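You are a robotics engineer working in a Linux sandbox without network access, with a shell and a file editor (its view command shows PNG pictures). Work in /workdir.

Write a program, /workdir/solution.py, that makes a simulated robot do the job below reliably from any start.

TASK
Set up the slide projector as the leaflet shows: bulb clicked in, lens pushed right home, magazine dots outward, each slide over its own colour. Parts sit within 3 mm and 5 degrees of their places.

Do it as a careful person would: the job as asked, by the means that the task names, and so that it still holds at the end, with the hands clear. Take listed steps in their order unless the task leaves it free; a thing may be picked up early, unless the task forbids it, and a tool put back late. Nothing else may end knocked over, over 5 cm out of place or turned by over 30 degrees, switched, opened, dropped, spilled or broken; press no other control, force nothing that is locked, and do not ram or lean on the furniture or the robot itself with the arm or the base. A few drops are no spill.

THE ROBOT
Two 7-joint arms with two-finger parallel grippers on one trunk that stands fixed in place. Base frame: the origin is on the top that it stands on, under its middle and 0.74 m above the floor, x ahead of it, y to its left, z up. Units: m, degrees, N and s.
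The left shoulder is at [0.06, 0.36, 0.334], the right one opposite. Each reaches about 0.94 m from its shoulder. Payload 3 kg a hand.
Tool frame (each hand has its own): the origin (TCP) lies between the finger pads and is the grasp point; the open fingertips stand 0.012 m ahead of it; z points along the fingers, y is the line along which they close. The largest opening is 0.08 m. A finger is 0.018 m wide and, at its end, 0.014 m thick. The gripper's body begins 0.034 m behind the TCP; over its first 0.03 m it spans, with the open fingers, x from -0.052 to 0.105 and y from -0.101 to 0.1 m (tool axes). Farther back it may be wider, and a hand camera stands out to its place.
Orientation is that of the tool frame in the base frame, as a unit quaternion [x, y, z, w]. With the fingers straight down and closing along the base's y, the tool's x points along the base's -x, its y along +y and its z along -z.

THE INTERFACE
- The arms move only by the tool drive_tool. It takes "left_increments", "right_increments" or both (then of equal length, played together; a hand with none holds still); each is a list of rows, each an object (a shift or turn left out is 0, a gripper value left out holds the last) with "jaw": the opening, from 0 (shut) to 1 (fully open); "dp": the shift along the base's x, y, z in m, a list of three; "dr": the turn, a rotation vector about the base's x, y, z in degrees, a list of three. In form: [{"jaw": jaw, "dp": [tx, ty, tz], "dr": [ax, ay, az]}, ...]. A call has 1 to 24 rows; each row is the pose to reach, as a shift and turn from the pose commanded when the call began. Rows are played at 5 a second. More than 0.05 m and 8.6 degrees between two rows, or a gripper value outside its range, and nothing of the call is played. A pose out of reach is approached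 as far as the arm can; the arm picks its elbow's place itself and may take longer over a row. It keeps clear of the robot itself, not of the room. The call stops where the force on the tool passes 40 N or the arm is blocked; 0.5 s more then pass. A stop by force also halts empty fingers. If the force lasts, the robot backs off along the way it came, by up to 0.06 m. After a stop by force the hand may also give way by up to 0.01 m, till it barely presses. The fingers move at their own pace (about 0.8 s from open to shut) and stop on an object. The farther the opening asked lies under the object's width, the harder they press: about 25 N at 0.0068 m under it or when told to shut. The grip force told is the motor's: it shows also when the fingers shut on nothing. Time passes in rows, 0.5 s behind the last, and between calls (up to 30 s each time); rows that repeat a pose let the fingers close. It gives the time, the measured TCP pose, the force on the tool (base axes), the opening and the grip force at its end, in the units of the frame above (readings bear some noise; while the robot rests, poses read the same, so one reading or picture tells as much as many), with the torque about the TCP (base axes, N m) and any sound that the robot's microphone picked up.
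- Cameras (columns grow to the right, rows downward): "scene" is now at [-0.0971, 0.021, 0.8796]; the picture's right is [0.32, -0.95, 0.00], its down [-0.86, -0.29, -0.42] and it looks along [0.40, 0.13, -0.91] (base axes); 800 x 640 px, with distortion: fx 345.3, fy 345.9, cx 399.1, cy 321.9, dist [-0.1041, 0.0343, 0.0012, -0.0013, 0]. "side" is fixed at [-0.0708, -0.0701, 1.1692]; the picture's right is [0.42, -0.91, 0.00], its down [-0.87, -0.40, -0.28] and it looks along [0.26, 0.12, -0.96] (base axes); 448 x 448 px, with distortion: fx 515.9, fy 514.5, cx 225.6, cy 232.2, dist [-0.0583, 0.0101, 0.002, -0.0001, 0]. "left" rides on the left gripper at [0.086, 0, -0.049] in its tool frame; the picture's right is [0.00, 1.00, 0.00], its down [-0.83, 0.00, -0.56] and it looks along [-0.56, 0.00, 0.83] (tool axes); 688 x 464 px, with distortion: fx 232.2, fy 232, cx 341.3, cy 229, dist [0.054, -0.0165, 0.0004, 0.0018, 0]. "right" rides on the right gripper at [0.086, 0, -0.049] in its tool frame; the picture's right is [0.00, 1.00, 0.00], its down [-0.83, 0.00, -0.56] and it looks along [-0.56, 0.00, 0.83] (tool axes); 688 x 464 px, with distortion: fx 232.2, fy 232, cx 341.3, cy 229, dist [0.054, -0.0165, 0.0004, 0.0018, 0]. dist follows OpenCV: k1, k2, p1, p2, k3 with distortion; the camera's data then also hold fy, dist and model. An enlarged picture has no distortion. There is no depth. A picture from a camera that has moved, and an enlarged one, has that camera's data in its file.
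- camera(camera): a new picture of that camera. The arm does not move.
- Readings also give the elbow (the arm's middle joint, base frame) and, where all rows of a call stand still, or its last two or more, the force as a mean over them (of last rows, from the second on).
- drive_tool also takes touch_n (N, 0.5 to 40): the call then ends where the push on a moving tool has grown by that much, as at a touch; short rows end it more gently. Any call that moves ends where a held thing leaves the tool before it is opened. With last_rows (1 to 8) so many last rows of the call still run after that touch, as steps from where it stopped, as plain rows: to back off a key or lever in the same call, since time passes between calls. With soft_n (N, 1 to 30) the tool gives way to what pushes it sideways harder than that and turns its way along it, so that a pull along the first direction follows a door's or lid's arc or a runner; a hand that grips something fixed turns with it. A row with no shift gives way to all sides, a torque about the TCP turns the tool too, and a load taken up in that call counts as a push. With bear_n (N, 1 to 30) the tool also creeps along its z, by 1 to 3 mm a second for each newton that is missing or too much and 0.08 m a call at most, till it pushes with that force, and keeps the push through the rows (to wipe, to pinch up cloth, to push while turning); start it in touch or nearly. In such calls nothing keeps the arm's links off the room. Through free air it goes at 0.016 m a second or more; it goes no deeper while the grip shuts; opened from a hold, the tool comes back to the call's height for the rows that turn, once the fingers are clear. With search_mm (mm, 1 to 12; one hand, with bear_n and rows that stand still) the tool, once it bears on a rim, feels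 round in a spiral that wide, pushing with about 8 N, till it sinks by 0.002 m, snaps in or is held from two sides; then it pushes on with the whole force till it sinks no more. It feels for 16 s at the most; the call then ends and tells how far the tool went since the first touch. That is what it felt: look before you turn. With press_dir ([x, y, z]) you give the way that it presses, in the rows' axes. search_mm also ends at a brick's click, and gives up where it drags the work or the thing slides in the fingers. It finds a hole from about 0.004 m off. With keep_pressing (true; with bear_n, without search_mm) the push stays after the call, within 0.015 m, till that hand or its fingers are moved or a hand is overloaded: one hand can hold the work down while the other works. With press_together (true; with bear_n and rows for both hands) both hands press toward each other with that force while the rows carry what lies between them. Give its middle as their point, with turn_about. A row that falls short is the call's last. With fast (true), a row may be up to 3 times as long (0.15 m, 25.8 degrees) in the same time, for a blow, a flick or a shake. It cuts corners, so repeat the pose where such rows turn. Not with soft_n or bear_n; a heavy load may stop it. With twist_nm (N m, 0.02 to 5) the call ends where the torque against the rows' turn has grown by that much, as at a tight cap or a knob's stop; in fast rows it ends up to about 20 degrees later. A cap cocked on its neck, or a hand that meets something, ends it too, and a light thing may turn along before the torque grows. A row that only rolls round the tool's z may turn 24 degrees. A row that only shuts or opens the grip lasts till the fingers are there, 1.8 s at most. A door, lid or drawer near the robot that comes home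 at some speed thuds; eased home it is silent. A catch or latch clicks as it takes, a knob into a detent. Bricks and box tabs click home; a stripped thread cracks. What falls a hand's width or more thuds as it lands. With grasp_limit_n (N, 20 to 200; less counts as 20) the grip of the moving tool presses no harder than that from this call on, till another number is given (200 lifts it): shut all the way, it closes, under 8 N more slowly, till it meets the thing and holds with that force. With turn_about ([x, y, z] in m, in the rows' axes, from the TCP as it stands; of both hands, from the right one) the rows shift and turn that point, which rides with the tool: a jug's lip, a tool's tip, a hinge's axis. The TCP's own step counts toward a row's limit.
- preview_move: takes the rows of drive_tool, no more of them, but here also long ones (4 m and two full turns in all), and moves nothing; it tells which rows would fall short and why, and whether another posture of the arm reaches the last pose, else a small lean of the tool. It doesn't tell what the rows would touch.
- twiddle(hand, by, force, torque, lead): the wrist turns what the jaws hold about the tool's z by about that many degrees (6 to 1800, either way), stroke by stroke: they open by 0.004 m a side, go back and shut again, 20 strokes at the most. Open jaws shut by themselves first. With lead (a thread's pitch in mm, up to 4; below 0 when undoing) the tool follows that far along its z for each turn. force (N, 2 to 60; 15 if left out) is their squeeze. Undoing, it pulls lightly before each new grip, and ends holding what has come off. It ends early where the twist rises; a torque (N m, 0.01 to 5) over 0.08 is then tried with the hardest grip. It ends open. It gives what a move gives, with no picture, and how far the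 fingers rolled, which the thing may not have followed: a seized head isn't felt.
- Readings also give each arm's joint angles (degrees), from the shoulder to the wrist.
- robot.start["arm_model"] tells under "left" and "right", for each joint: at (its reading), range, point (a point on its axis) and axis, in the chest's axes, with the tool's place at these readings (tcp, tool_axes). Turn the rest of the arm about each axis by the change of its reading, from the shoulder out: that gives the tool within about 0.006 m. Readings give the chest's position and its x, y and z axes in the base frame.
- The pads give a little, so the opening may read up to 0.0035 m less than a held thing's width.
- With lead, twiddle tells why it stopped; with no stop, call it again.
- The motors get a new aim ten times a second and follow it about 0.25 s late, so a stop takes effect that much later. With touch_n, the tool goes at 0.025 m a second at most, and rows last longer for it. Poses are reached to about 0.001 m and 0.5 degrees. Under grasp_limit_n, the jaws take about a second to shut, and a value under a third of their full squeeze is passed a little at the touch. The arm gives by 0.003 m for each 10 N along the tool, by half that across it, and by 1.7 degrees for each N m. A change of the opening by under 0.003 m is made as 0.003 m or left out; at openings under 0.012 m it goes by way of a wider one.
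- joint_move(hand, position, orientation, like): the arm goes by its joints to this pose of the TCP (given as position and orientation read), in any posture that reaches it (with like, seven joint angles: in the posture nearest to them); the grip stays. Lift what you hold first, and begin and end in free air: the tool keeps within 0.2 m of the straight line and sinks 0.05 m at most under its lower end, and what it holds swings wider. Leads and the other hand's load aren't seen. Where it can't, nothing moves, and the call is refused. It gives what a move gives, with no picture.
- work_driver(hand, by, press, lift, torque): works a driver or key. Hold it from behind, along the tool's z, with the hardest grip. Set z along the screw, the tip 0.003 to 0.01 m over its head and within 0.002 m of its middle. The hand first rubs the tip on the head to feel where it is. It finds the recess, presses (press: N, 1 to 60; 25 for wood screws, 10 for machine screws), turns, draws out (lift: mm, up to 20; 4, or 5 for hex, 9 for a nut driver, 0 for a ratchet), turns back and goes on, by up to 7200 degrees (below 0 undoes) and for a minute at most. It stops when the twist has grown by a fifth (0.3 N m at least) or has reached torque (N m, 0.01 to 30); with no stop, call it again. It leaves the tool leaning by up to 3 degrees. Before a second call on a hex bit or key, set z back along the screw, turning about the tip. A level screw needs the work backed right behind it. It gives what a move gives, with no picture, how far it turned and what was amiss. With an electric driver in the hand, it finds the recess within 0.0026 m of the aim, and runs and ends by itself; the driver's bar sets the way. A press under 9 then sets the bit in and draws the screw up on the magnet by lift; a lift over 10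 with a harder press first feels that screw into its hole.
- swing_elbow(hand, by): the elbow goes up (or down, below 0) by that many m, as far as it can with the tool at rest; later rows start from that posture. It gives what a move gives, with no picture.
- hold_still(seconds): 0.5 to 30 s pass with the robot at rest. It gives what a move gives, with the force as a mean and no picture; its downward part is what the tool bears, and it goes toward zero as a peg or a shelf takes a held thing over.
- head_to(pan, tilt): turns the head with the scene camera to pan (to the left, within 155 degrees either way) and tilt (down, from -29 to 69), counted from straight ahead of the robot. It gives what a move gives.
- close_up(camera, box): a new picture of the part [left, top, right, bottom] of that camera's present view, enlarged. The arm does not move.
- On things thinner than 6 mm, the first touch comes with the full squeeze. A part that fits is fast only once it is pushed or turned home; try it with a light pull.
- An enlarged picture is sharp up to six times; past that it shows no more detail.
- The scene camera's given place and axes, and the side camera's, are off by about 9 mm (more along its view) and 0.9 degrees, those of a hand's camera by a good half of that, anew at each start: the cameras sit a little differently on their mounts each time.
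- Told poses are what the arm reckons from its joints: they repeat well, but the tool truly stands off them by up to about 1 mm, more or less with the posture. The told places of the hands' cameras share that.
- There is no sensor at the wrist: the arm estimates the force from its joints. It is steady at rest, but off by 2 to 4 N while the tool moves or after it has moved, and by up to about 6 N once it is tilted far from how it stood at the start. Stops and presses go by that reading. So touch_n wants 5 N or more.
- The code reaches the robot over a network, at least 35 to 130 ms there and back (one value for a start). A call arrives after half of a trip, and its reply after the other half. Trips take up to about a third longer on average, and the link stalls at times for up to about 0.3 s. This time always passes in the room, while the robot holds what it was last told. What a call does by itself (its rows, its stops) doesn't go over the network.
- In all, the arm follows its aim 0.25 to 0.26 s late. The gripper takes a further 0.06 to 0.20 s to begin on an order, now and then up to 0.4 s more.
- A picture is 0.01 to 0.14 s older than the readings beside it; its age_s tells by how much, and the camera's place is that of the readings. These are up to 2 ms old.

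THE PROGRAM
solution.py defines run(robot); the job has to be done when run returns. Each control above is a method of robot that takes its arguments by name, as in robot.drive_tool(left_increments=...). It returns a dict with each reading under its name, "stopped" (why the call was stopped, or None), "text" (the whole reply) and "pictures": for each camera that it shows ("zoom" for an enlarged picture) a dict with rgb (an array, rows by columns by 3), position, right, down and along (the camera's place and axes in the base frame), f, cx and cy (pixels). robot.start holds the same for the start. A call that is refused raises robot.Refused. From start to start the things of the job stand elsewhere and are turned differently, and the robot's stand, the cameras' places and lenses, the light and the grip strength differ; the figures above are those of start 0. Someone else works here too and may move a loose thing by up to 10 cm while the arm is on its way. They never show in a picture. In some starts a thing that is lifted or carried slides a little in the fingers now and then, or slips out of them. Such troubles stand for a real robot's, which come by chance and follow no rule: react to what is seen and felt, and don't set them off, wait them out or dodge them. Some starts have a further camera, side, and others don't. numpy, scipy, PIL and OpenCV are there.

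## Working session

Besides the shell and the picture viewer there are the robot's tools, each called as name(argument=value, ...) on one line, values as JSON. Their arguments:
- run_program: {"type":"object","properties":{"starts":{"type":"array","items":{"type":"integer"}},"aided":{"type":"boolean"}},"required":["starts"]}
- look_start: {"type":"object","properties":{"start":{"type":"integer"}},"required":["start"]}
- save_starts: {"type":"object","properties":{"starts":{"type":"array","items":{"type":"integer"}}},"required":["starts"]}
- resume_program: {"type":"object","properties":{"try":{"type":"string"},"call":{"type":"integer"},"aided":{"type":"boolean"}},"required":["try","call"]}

Start 0 reads:
time: 0.0
left_position: [0.4643, 0.4219, 0.3132]
left_orientation: [0.0, 1.0, 0.0, 0.0]
left_force: [0.0, 0.0, 0.0]
left_wrist_torque: [0.0, 0.0, 0.0]
left_width: 0.0799
left_grip_force: 0.1
left_joint angles: [-6.2, -23.0, -2.4, 145.5, -1.1, 57.4, -7.8]
left_elbow: [0.0121, 0.3579, 0.657]
right_position: [0.6943, -0.3591, 0.3125]
right_orientation: [0.0, 1.0, 0.001, 0.0]
right_force: [0.0, 0.0, 0.0]
right_wrist_torque: [0.0, 0.0, 0.0]
right_width: 0.0799
right_grip_force: 0.0
right_joint angles: [0.4, 15.8, -0.4, 100.5, 0.2, 63.8, -0.1]
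right_elbow: [0.2262, -0.359, 0.616]
chest position: [-0.0001, -0.0002, 0.3342]
chest axes: [[1.0, 0.0, 0.0], [0.0, 1.0, 0.0], [0.0, 0.0, 1.0]]
head pan, tilt: [18.5, 64.9]
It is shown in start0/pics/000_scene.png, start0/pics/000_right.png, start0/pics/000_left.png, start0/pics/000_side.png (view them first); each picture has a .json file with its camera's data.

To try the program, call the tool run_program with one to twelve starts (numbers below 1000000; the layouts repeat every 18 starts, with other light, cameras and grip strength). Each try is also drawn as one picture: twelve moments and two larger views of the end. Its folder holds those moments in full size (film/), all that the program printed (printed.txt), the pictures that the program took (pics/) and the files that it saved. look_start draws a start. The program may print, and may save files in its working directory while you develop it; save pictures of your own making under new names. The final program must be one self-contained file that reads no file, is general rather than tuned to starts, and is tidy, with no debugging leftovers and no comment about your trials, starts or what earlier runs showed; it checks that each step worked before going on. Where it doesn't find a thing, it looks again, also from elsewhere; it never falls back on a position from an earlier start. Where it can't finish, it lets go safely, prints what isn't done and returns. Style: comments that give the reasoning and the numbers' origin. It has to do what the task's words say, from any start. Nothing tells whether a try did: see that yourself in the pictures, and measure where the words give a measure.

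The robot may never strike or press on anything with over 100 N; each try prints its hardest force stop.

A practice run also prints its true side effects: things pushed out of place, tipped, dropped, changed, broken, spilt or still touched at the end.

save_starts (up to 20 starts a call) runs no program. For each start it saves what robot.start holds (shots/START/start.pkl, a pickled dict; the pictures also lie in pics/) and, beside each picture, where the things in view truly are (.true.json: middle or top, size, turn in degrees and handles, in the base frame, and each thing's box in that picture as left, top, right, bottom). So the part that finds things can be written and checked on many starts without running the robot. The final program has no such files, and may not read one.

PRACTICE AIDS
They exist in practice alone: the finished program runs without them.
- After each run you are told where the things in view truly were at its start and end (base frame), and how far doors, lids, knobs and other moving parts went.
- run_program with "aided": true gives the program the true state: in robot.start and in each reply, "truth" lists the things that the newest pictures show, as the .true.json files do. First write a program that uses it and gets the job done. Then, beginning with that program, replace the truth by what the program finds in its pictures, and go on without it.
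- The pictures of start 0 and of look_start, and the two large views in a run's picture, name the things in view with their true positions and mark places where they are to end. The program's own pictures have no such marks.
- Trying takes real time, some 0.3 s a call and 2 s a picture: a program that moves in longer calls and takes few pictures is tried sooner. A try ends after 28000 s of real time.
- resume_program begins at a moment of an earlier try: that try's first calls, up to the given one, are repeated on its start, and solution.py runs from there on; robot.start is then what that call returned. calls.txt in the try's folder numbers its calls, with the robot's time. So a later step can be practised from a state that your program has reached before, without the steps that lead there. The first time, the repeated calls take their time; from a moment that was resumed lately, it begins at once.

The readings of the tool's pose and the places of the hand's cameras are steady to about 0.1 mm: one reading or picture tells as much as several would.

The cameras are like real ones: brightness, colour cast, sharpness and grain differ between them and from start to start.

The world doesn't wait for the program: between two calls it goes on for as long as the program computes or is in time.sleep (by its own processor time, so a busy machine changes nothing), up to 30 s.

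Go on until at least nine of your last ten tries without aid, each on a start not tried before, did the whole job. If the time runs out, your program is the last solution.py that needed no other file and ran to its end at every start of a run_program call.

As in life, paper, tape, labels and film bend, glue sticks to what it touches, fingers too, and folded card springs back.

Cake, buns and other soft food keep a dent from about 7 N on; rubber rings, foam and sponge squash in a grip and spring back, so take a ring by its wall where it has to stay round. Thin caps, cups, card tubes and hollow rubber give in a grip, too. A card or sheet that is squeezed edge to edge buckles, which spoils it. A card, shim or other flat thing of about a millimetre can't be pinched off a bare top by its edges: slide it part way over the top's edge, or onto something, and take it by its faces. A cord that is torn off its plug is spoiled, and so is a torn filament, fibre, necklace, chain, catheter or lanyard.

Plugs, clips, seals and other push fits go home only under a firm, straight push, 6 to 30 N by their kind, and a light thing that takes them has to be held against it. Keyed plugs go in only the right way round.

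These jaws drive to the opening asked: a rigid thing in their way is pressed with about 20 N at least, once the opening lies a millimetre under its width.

```bash
cd /workdir; ls -laR . | head -50; cat start0/pics/*.json; nproc; python3 -c "import sys,cv2,scipy,numpy;print(sys.version,cv2.__version__,scipy.__version__,numpy.__version__)"
```

```text
.:
total 16
drwxr-xr-x  4 agent agent 4096 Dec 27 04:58 .
drwxr-xr-x 22 root  root  4096 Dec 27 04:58 ..
drwxr-xr-x  2 agent agent 4096 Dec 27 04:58 pics
drwxr-xr-x  3 agent agent 4096 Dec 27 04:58 start0

./pics:
total 8
drwxr-xr-x 2 agent agent 4096 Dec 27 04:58 .
drwxr-xr-x 4 agent agent 4096 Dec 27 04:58 ..

./start0:
total 12
drwxr-xr-x 3 agent agent 4096 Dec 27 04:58 .
drwxr-xr-x 4 agent agent 4096 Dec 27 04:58 ..
drwxr-xr-x 2 agent agent 4096 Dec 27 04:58 pics

./start0/pics:
total 1728
drwxr-xr-x 2 agent agent   4096 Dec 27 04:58 .
drwxr-xr-x 3 agent agent   4096 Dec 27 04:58 ..
-rw-r--r-- 1 agent agent    272 Jan  1  1970 000_left.json
-rw-r--r-- 1 agent agent 402610 Jan  1  1970 000_left.png
-rw-r--r-- 1 agent agent    274 Jan  1  1970 000_right.json
-rw-r--r-- 1 agent agent 382835 Jan  1  1970 000_right.png
-rw-r--r-- 1 agent agent    277 Jan  1  1970 000_scene.json
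-rw-r--r-- 1 agent agent 604537 Jan  1  1970 000_scene.png
-rw-r--r-- 1 agent agent    277 Jan  1  1970 000_side.json
-rw-r--r-- 1 agent agent 347350 Jan  1  1970 000_side.png
{"position": [0.3784, 0.4207, 0.3635], "right": [-0.0008, 1.0, 0.0005], "down": [0.8268, 0.0003, 0.5625], "along": [0.5625, 0.0009, -0.8268], "f": 232.2, "cx": 341.3, "cy": 229.0, "fy": 232.0, "dist": [0.054, -0.0165, 0.0004, 0.0018, 0], "model": "radial", "age_s": 0.123}{"position": [0.6076, -0.3599, 0.3612], "right": [-0.0006, 1.0, 0.0015], "down": [0.8275, -0.0004, 0.5615], "along": [0.5615, 0.0016, -0.8275], "f": 232.2, "cx": 341.3, "cy": 229.0, "fy": 232.0, "dist": [0.054, -0.0165, 0.0004, 0.0018, 0], "model": "radial", "age_s": 0.115}{"position": [-0.0971, 0.021, 0.8796], "right": [0.3166, -0.9485, 0.0], "down": [-0.8586, -0.2866, -0.4249], "along": [0.4031, 0.1345, -0.9052], "f": 345.3, "cx": 399.1, "cy": 321.9, "fy": 345.9, "dist": [-0.1041, 0.0343, 0.0012, -0.0013, 0], "model": "radial", "age_s": 0.105}{"position": [-0.0708, -0.0701, 1.1692], "right": [0.4213, -0.9069, 0.0], "down": [-0.8697, -0.404, -0.2837], "along": [0.2573, 0.1195, -0.9589], "f": 515.9, "cx": 225.6, "cy": 232.2, "fy": 514.5, "dist": [-0.0583, 0.0101, 0.002, -0.0001, 0], "model": "radial", "age_s": 0.104}2
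3.13.15 (main, Aug  5 2026, 12:25:43) [GCC 15.3.0] 4.12.0 1.16.1 2.3.5
```

View /workdir/start0/pics/000_scene.png

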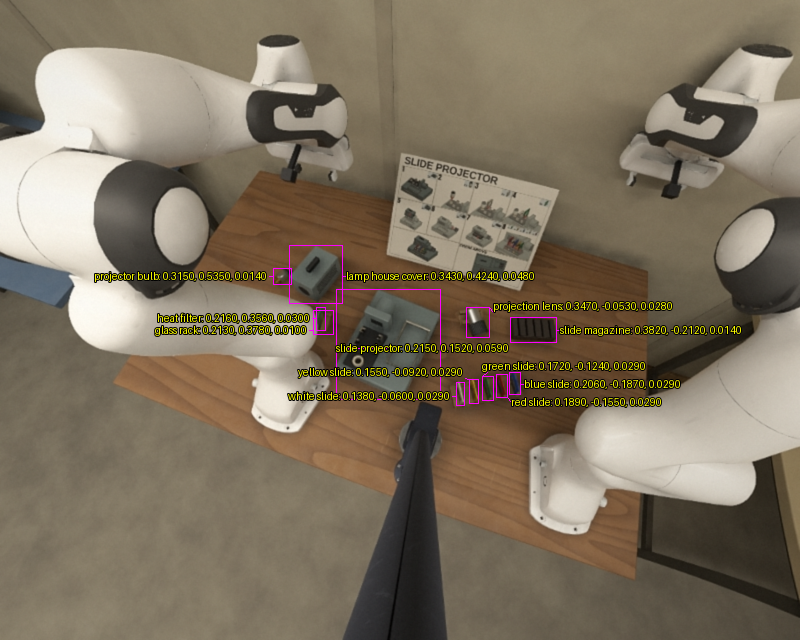

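View /workdir/start0/pics/000_right.png

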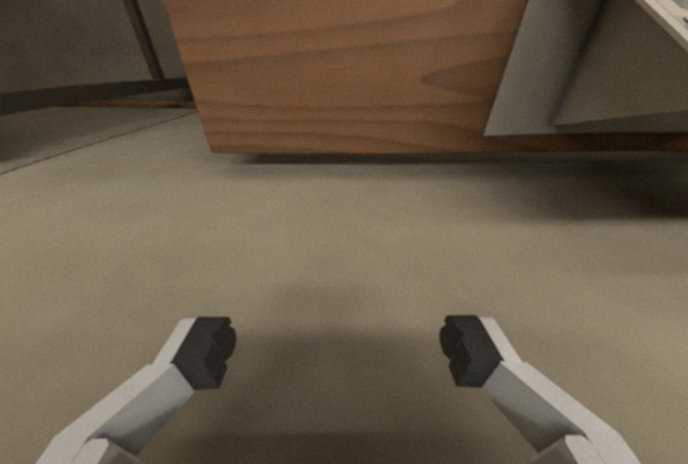

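View /workdir/start0/pics/000_left.png

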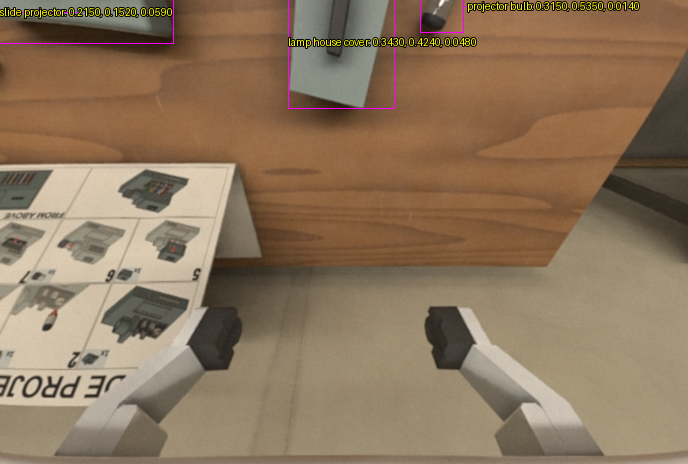

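View /workdir/start0/pics/000_side.png

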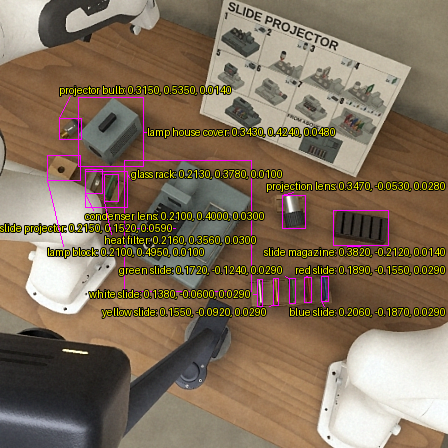

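save_starts(starts=[0,1,2,3,4,5,6,7,8,9,10,11,12,13,14,15,16,17])

```text
shots/0: start.pkl, pics/000_scene.true.json, pics/000_right.true.json, pics/000_left.true.json, pics/000_side.true.json
shots/1: start.pkl, pics/000_scene.true.json, pics/000_right.true.json, pics/000_left.true.json, pics/000_side.true.json
shots/2: start.pkl, pics/000_scene.true.json, pics/000_right.true.json, pics/000_left.true.json, pics/000_side.true.json
shots/3: start.pkl, pics/000_scene.true.json, pics/000_right.true.json, pics/000_left.true.json, pics/000_side.true.json
shots/4: start.pkl, pics/000_scene.true.json, pics/000_right.true.json, pics/000_left.true.json, pics/000_side.true.json
shots/5: start.pkl, pics/000_scene.true.json, pics/000_right.true.json, pics/000_left.true.json, pics/000_side.true.json
shots/6: start.pkl, pics/000_scene.true.json, pics/000_right.true.json, pics/000_left.true.json, pics/000_side.true.json
shots/7: start.pkl, pics/000_scene.true.json, pics/000_right.true.json, pics/000_left.true.json, pics/000_side.true.json
shots/8: start.pkl, pics/000_scene.true.json, pics/000_right.true.json, pics/000_left.true.json, pics/000_side.true.json
shots/9: start.pkl, pics/000_scene.true.json, pics/000_right.true.json, pics/000_left.true.json, pics/000_side.true.json
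shots/10: start.pkl, pics/000_scene.true.json, pics/000_right.true.json, pics/000_left.true.json, pics/000_side.true.json
shots/11: start.pkl, pics/000_scene.true.json, pics/000_right.true.json, pics/000_left.true.json, pics/000_side.true.json
shots/12: start.pkl, pics/000_scene.true.json, pics/000_right.true.json, pics/000_left.true.json, pics/000_side.true.json
shots/13: start.pkl, pics/000_scene.true.json, pics/000_right.true.json, pics/000_left.true.json, pics/000_side.true.json
shots/14: start.pkl, pics/000_scene.true.json, pics/000_right.true.json, pics/000_left.true.json, pics/000_side.true.json
shots/15: start.pkl, pics/000_scene.true.json, pics/000_right.true.json, pics/000_left.true.json, pics/000_side.true.json
shots/16: start.pkl, pics/000_scene.true.json, pics/000_right.true.json, pics/000_left.true.json, pics/000_side.true.json
shots/17: start.pkl, pics/000_scene.true.json, pics/000_right.true.json, pics/000_left.true.json, pics/000_side.true.json
```

```bash
cd /workdir; cat > solution.py <<'E'
import numpy as np, pickle
def run(robot):
    s=robot.start
    print({k:(v if k!='pictures' else list(v)) for k,v in s.items()})
    r=robot.close_up(camera="scene", box=[380,140,570,300])
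    print(r['text'])
    print({k:v for k,v in r['pictures']['zoom'].items() if k!='rgb'}, r['pictures']['zoom']['rgb'].shape)
    r=robot.close_up(camera="scene", box=[385,155,485,235])
    r=robot.close_up(camera="scene", box=[460,170,560,250])
    r=robot.close_up(camera="scene", box=[385,200,485,280])
    r=robot.close_up(camera="scene", box=[455,215,555,295])
    r=robot.close_up(camera="scene", box=[320,280,460,400])
    r=robot.close_up(camera="scene", box=[440,290,580,410])
    r=robot.close_up(camera="scene", box=[240,235,380,350])
E
```

```text
(no output)
```

run_program(starts=[0], aided=true)

```text
start 0: the program ran to its end; ended at 1 s after 8 calls; force stops 0; side effects: none; picture: runs/002_start0/film.png
truly, at the start (base frame, m): slide projector middle [0.215, 0.152, 0.059], turned -6.0 degrees; condenser lens middle [0.21, 0.4, 0.03], turned -82.0 degrees; heat filter middle [0.216, 0.356, 0.03], turned -82.0 degrees; lamp house cover middle [0.343, 0.424, 0.048], turned -12.0 degrees; projection lens middle [0.347, -0.053, 0.028], turned -145.0 degrees; slide magazine middle [0.382, -0.212, 0.014], turned 105.0 degrees; red slide middle [0.189, -0.155, 0.029], turned -62.0 degrees; white slide middle [0.138, -0.06, 0.029], turned -62.0 degrees; blue slide middle [0.206, -0.187, 0.029], turned -62.0 degrees; yellow slide middle [0.155, -0.092, 0.029], turned -62.0 degrees; green slide middle [0.172, -0.124, 0.029], turned -62.0 degrees; projector bulb middle [0.315, 0.535, 0.014], turned 85.0 degrees; glass rack middle [0.213, 0.378, 0.01], turned -82.0 degrees; lamp block middle [0.21, 0.495, 0.01], turned -90.0 degrees
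truly, at the end (base frame, m): slide projector middle [0.215, 0.152, 0.059], turned -6.0 degrees; condenser lens middle [0.21, 0.4, 0.03], turned -82.0 degrees; heat filter middle [0.216, 0.356, 0.03], turned -82.0 degrees; lamp house cover middle [0.343, 0.424, 0.048], turned -12.0 degrees; projection lens middle [0.347, -0.053, 0.028], turned -145.0 degrees; slide magazine middle [0.382, -0.212, 0.014], turned 105.0 degrees; red slide middle [0.189, -0.155, 0.029], turned -62.0 degrees; white slide middle [0.138, -0.06, 0.029], turned -62.0 degrees; blue slide middle [0.206, -0.187, 0.029], turned -62.0 degrees; yellow slide middle [0.155, -0.092, 0.029], turned -62.0 degrees; green slide middle [0.172, -0.124, 0.029], turned -62.0 degrees; projector bulb middle [0.315, 0.535, 0.014], turned 85.0 degrees; glass rack middle [0.213, 0.378, 0.01], turned -82.0 degrees; lamp block middle [0.21, 0.495, 0.01], turned -90.0 degrees
.092, 0.029], 'size': [0.003, 0.05, 0.05], 'yaw': -62.0, 'tilt': 0, 'foot_top_z': [0.004, 0.054]}, {'name': 'green slide', 'centre': [0.172, -0.124, 0.029], 'size': [0.003, 0.05, 0.05], 'yaw': -62.0, 'tilt': 0, 'foot_top_z': [0.004, 0.054]}, {'name': 'projector bulb', 'centre': [0.315, 0.535, 0.014], 'size': [0.028, 0.028, 0.057], 'yaw': 85.0, 'tilt': 90, 'foot_top_z': [0.0, 0.028]}, {'name': 'glass rack', 'centre': [0.213, 0.378, 0.01], 'size': [0.09, 0.06, 0.02], 'yaw': -82.0, 'tilt': 0, 'foot_top_z': [0.0, 0.02]}, {'name': 'lamp block', 'centre': [0.21, 0.495, 0.01], 'size': [0.06, 0.06, 0.019], 'yaw': -90.0, 'tilt': 0, 'foot_top_z': [0.0, 0.019]}], 'pictures': ['scene', 'right', 'left', 'side'], 'arm_model': {'left': {'at': [-6.16, -22.98, -2.42, 145.51, -1.14, 57.42, -7.75], 'range': [[-164.0, 164.0], [-99.0, 99.0], [-164.0, 164.0], [6.0,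 174.0], [-164.0, 164.0], [-33.0, 179.0], [-209.0, 119.0]], 'point': [[0.06, 0.36, 0.0], [0.06, 0.36, 0.0], [-0.0627, 0.3468, 0.291], [0.0124, 0.3584, 0.3231], [0.3769, 0.4098, 0.1861], [0.3769, 0.4098, 0.1861], [0.4641, 0.4218, 0.0792]], 'axis': [[0.0, 0.0, -1.0], [-0.1073, 0.9942, 0.0], [0.3882, 0.0419, -0.9206], [-0.1459, 0.9892, -0.0165], [-0.8352, -0.1142, 0.5379], [-0.1353, 0.9908, 0.0002], [-0.0006, -0.0003, 1.0]], 'slides': [False, False, False, False, False, False, False], 'tcp': [0.4642, 0.4218, -0.0208], 'tool_axes': [[-1.0, -0.0004, -0.0006], [-0.0004, 1.0, 0.0003], [0.0006, 0.0003, -1.0]]}, 'right': {'at': [0.39, 15.82, -0.38, 100.45, 0.19, 63.76, -0.08], 'range': [[-164.0, 164.0], [-99.0, 99.0], [-164.0, 164.0], [6.0, 174.0], [-164.0, 164.0], [-33.0, 179.0], [-209.0, 119.0]], 'point': [[0.06, -0.36, 0.0], [0.06, -0.36, 0.0], [0.1461, -0.3594, 0.3041], [0.2255, -0.3594, 0.2816], [0.6064, -0.3594, 0.1856], [0.6064, -0.3594, 0.1856], [0.6943, -0.3594, 0.0786]], 'axis': [[0.0, 0.0, 1.0], [-0.0068, 1.0, 0.0], [0.2726, 0.0018, 0.9621], [-0.0005, 1.0, -0.0018], [0.8967, -0.0004, -0.4426], [0.001, 1.0, 0.0013], [-0.0005, 0.0013, -1.0]], 'slides': [False, False, False, False, False, False, False], 'tcp': [0.6943, -0.3592, -0.0214], 'tool_axes': [[-1.0, -0.0004, 0.0005], [-0.0004, 1.0, 0.0013], [-0.0005, 0.0013, -1.0]]}}}
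3.77 times; it has an f, cx and cy of its own
{'position': array([-0.0971,  0.021 ,  0.8796]), 'right': array([ 0.3166, -0.9485,  0.    ]), 'down': array([-0.8586, -0.2866, -0.4249]), 'along': array([ 0.4031,  0.1345, -0.9052]), 'f': 1300.6, 'cx': 96.9, 'cy': 722.2, 'age_s': 0.101} (640, 800, 3)
```

```bash
cd /workdir; ls -R runs | head -60; cat runs/002_start0/printed.txt | head -c 5000; echo; cat runs/002_start0/calls.txt; cat shots/0/pics/000_scene.true.json
```

```text
runs:
002_start0

runs/002_start0:
calls.txt
film
film.png
pics
printed.txt
solution.py

runs/002_start0/film:
00_0s.png
01_0s.png
02_0s.png
03_0s.png
04_0s.png
05_0s.png
06_1s.png
07_1s.png
08_1s.png
09_1s.png
10_1s.png
11_1s.png

runs/002_start0/pics:
000_left.json
000_left.png
000_right.json
000_right.png
000_scene.json
000_scene.png
000_side.json
000_side.png
001_zoom.json
001_zoom.png
002_zoom.json
002_zoom.png
003_zoom.json
003_zoom.png
004_zoom.json
004_zoom.png
005_zoom.json
005_zoom.png
006_zoom.json
006_zoom.png
007_zoom.json
007_zoom.png
008_zoom.json
008_zoom.png
{'stopped': None, 'text': 'time: 0.0\nleft_position: [0.4643, 0.4219, 0.3132]\nleft_orientation: [0.0, 1.0, 0.0, 0.0]\nleft_force: [0.0, 0.0, 0.0]\nleft_wrist_torque: [0.0, 0.0, 0.0]\nleft_width: 0.0799\nleft_grip_force: 0.1\nleft_joint angles: [-6.2, -23.0, -2.4, 145.5, -1.1, 57.4, -7.8]\nleft_elbow: [0.0121, 0.3579, 0.657]\nright_position: [0.6943, -0.3591, 0.3125]\nright_orientation: [0.0, 1.0, 0.001, 0.0]\nright_force: [0.0, 0.0, 0.0]\nright_wrist_torque: [0.0, 0.0, 0.0]\nright_width: 0.0799\nright_grip_force: 0.0\nright_joint angles: [0.4, 15.8, -0.4, 100.5, 0.2, 63.8, -0.1]\nright_elbow: [0.2262, -0.359, 0.616]\nchest position: [-0.0001, -0.0002, 0.3342]\nchest axes: [[1.0, 0.0, 0.0], [0.0, 1.0, 0.0], [0.0, 0.0, 1.0]]\nhead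 pan, tilt: [18.5, 64.9]', 'time': 0.0, 'left_position': [0.4643, 0.4219, 0.3132], 'left_orientation': [0.0, 1.0, 0.0, 0.0], 'left_force': [0.0, 0.0, 0.0], 'left_wrist_torque': [0.0, 0.0, 0.0], 'left_width': 0.0799, 'left_grip_force': 0.1, 'left_joint angles': [-6.2, -23.0, -2.4, 145.5, -1.1, 57.4, -7.8], 'left_elbow': [0.0121, 0.3579, 0.657], 'right_position': [0.6943, -0.3591, 0.3125], 'right_orientation': [0.0, 1.0, 0.001, 0.0], 'right_force': [0.0, 0.0, 0.0], 'right_wrist_torque': [0.0, 0.0, 0.0], 'right_width': 0.0799, 'right_grip_force': 0.0, 'right_joint angles': [0.4, 15.8, -0.4, 100.5, 0.2, 63.8, -0.1], 'right_elbow': [0.2262, -0.359, 0.616], 'chest position': [-0.0001, -0.0002, 0.3342], 'chest axes': [[1.0, 0.0, 0.0], [0.0, 1.0, 0.0], [0.0, 0.0, 1.0]], 'head pan, tilt': [18.5, 64.9], 'truth': [{'name': 'slide projector', 'centre': [0.215, 0.152, 0.059], 'size': [0.25, 0.19, 0.118], 'yaw': -6.0, 'tilt': 0, 'foot_top_z': [0.0, 0.118]}, {'name': 'condenser lens', 'centre': [0.21, 0.4, 0.03], 'size': [0.01, 0.052, 0.052], 'yaw': -82.0, 'tilt': 0, 'foot_top_z': [0.004, 0.056]}, {'name': 'heat filter', 'centre': [0.216, 0.356, 0.03], 'size': [0.005, 0.052, 0.052], 'yaw': -82.0, 'tilt': 0, 'foot_top_z': [0.004, 0.056]}, {'name': 'lamp house cover', 'centre': [0.343, 0.424, 0.048], 'size': [0.124, 0.08, 0.096], 'yaw': -12.0, 'tilt': 0, 'foot_top_z': [0.0, 0.096]}, {'name': 'projection lens', 'centre': [0.347, -0.053, 0.028], 'size': [0.072, 0.046, 0.046], 'yaw': -145.0, 'tilt': 14, 'foot_top_z': [-0.004, 0.06]}, {'name': 'slide magazine', 'centre': [0.382, -0.212, 0.014], 'size': [0.118, 0.058, 0.028], 'yaw': 105.0, 'tilt': 0, 'foot_top_z': [0.0, 0.028]}, {'name': 'red slide', 'centre': [0.189, -0.155, 0.029], 'size': [0.003, 0.05, 0.05], 'yaw': -62.0, 'tilt': 0, 'foot_top_z':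 [0.004, 0.054]}, {'name': 'white slide', 'centre': [0.138, -0.06, 0.029], 'size': [0.003, 0.05, 0.05], 'yaw': -62.0, 'tilt': 0, 'foot_top_z': [0.004, 0.054]}, {'name': 'blue slide', 'centre': [0.206, -0.187, 0.029], 'size': [0.003, 0.05, 0.05], 'yaw': -62.0, 'tilt': 0, 'foot_top_z': [0.004, 0.054]}, {'name': 'yellow slide', 'centre': [0.155, -0.092, 0.029], 'size': [0.003, 0.05, 0.05], 'yaw': -62.0, 'tilt': 0, 'foot_top_z': [0.004, 0.054]}, {'name': 'green slide', 'centre': [0.172, -0.124, 0.029], 'size': [0.003, 0.05, 0.05], 'yaw': -62.0, 'tilt': 0, 'foot_top_z': [0.004, 0.054]}, {'name': 'projector bulb', 'centre': [0.315, 0.535, 0.014], 'size': [0.028, 0.028, 0.057], 'yaw': 85.0, 'tilt': 90, 'foot_top_z': [0.0, 0.028]}, {'name': 'glass rack', 'centre': [0.213, 0.378, 0.01], 'size': [0.09, 0.06, 0.02], 'yaw': -82.0, 'tilt': 0, 'foot_top_z': [0.0, 0.02]}, {'name': 'lamp block', 'centre': [0.21, 0.495, 0.01], 'size': [0.06, 0.06, 0.019], 'yaw': -90.0, 'tilt': 0, 'foot_top_z': [0.0, 0.019]}], 'pictures': ['scene', 'right', 'left', 'side'], 'arm_model': {'left': {'at': [-6.16, -22.98, -2.42, 145.51, -1.14, 57.42, -7.75], 'range': [[-164.0, 164.0], [-99.0, 99.0], [-164.0, 164.0], [6.0, 174.0], [-164.0, 164.0], [-33.0, 179.0], [-209.0, 119.0]], 'point': [[0.06, 0.36, 0.0], [0.06, 0.36, 0.0], [-0.0627, 0.3468, 0.291], [0.0124, 0.3584, 0.3231], [0.3769, 0.4098, 0.1861], [0.3769, 0.4098, 0.1861], [0.4641, 0.4218, 0.0792]], 'axis': [[0.0, 0.0, -1.0], [-0.1073, 0.9942, 0.0], [0.3882, 0.0419, -0.9206], [-0.1459, 0.9892, -0.0165], [-0.8352, -0.1142, 0.5379], [-0.1353, 0.9908, 0.0002], [-0.0006, -0.0003, 1.0]], 'slides': [False, False, False, False, False, False, False], 'tcp': [0.4642, 0.4218, -0.0208], 'tool_axes': [[-1.0, -0.0004, -0.0006], [-0.0004, 1.0, 0.0003], [0.0006, 0.0003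, -1.0]]}, 'right': {'at': [0.39, 15.82, -0.38, 100.45, 0.19, 63.76, -0.08], 'range': [[-164.0, 164.0], [-99.0, 99.0], [-164.0, 164.0], [6.0, 174.0], [-164.0, 164.0], [-33.0, 179.0], [-209.0, 119.0]], 'point': [[0.06, -0.36, 0.0], [0.06, -0.36, 0.0], [0.1461, -0.3594, 0.3041], [0.2255, -0.3594, 0.2816], [0.6064, -0.3594, 0.1856], [0.6064, -0.3594, 0.1856], [0.6943, -0.3594, 0.0786]], 'axis': [[0.0, 0.0, 1.0], [-0.0068, 1.0, 0.0], [0.2726, 0.0018, 0.9621], [-0.0005, 1.0, -0.0018], [0.8967, -0.0004, -0.4426], [0.001, 1.0, 0.0013], [-0.0005, 0.0013, -1.0]], 'slides': [False, False, False, False, False, False, False], 'tcp': [0.6943, -0.3592, -0.
1 0.1 s close_up
2 0.3 s close_up
3 0.4 s close_up
4 0.5 s close_up
5 0.7 s close_up
6 0.8 s close_up
7 0.9 s close_up
8 1.0 s close_up
{"time_s": 0.0, "things": [{"name": "slide projector", "centre": [0.215, 0.152, 0.059], "size": [0.25, 0.19, 0.118], "yaw": -6.0, "tilt": 0, "foot_top_z": [0.0, 0.118], "box": [336, 289, 440, 399]}, {"name": "condenser lens", "centre": [0.21, 0.4, 0.03], "size": [0.01, 0.052, 0.052], "yaw": -82.0, "tilt": 0, "foot_top_z": [0.004, 0.056]}, {"name": "heat filter", "centre": [0.216, 0.356, 0.03], "size": [0.005, 0.052, 0.052], "yaw": -82.0, "tilt": 0, "foot_top_z": [0.004, 0.056], "box": [316, 307, 325, 330]}, {"name": "lamp house cover", "centre": [0.343, 0.424, 0.048], "size": [0.124, 0.08, 0.096], "yaw": -12.0, "tilt": 0, "foot_top_z": [0.0, 0.096], "box": [289, 245, 342, 303]}, {"name": "projection lens", "centre": [0.347, -0.053, 0.028], "size": [0.072, 0.046, 0.046], "yaw": -145.0, "tilt": 14, "foot_top_z": [-0.004, 0.06], "box": [466, 307, 489, 337]}, {"name": "slide magazine", "centre": [0.382, -0.212, 0.014], "size": [0.118, 0.058, 0.028], "yaw": 105.0, "tilt": 0, "foot_top_z": [0.0, 0.028], "box":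 [510, 317, 556, 342]}, {"name": "red slide", "centre": [0.189, -0.155, 0.029], "size": [0.003, 0.05, 0.05], "yaw": -62.0, "tilt": 0, "foot_top_z": [0.004, 0.054], "box": [496, 374, 507, 397]}, {"name": "white slide", "centre": [0.138, -0.06, 0.029], "size": [0.003, 0.05, 0.05], "yaw": -62.0, "tilt": 0, "foot_top_z": [0.004, 0.054], "box": [456, 382, 464, 405]}, {"name": "blue slide", "centre": [0.206, -0.187, 0.029], "size": [0.003, 0.05, 0.05], "yaw": -62.0, "tilt": 0, "foot_top_z": [0.004, 0.054], "box": [509, 372, 520, 394]}, {"name": "yellow slide", "centre": [0.155, -0.092, 0.029], "size": [0.003, 0.05, 0.05], "yaw": -62.0, "tilt": 0, "foot_top_z": [0.004, 0.054], "box": [469, 379, 478, 403]}, {"name": "green slide", "centre": [0.172, -0.124, 0.029], "size": [0.003, 0.05, 0.05], "yaw": -62.0, "tilt": 0, "foot_top_z": [0.004, 0.054], "box": [482, 376, 493, 400]}, {"name": "projector bulb", "centre": [0.315, 0.535, 0.014], "size": [0.028, 0.028, 0.057], "yaw": 85.0, "tilt": 90, "foot_top_z": [0.0, 0.028], "box": [273, 268, 291, 284]}, {"name": "glass rack", "centre": [0.213, 0.378, 0.01], "size": [0.09, 0.06, 0.02], "yaw": -82.0, "tilt": 0, "foot_top_z": [0.0, 0.02], "box": [313, 310, 333, 334]}, {"name": "lamp block", "centre": [0.21, 0.495, 0.01], "size": [0.06, 0.06, 0.019], "yaw": -90.0, "tilt": 0, "foot_top_z": [0.0, 0.019]}]}
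```

View /workdir/runs/002_start0/pics/001_zoom.png

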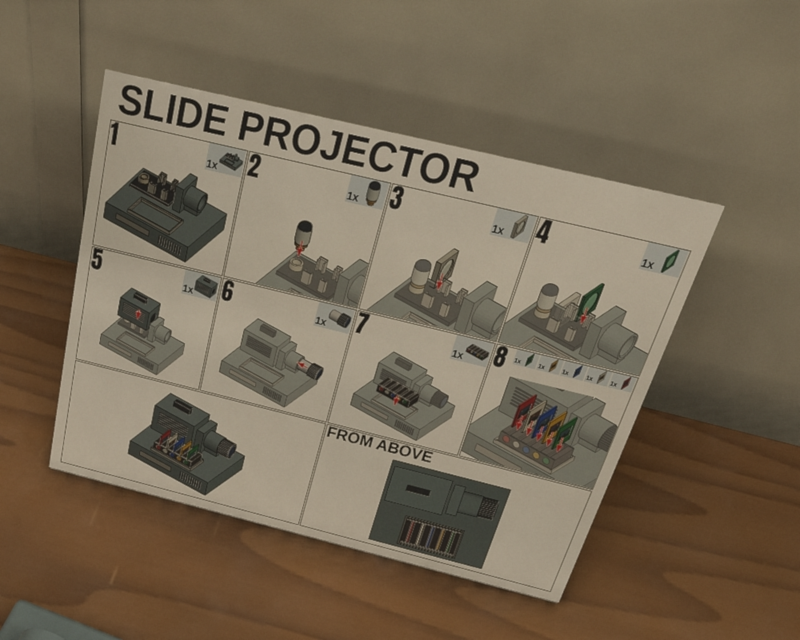

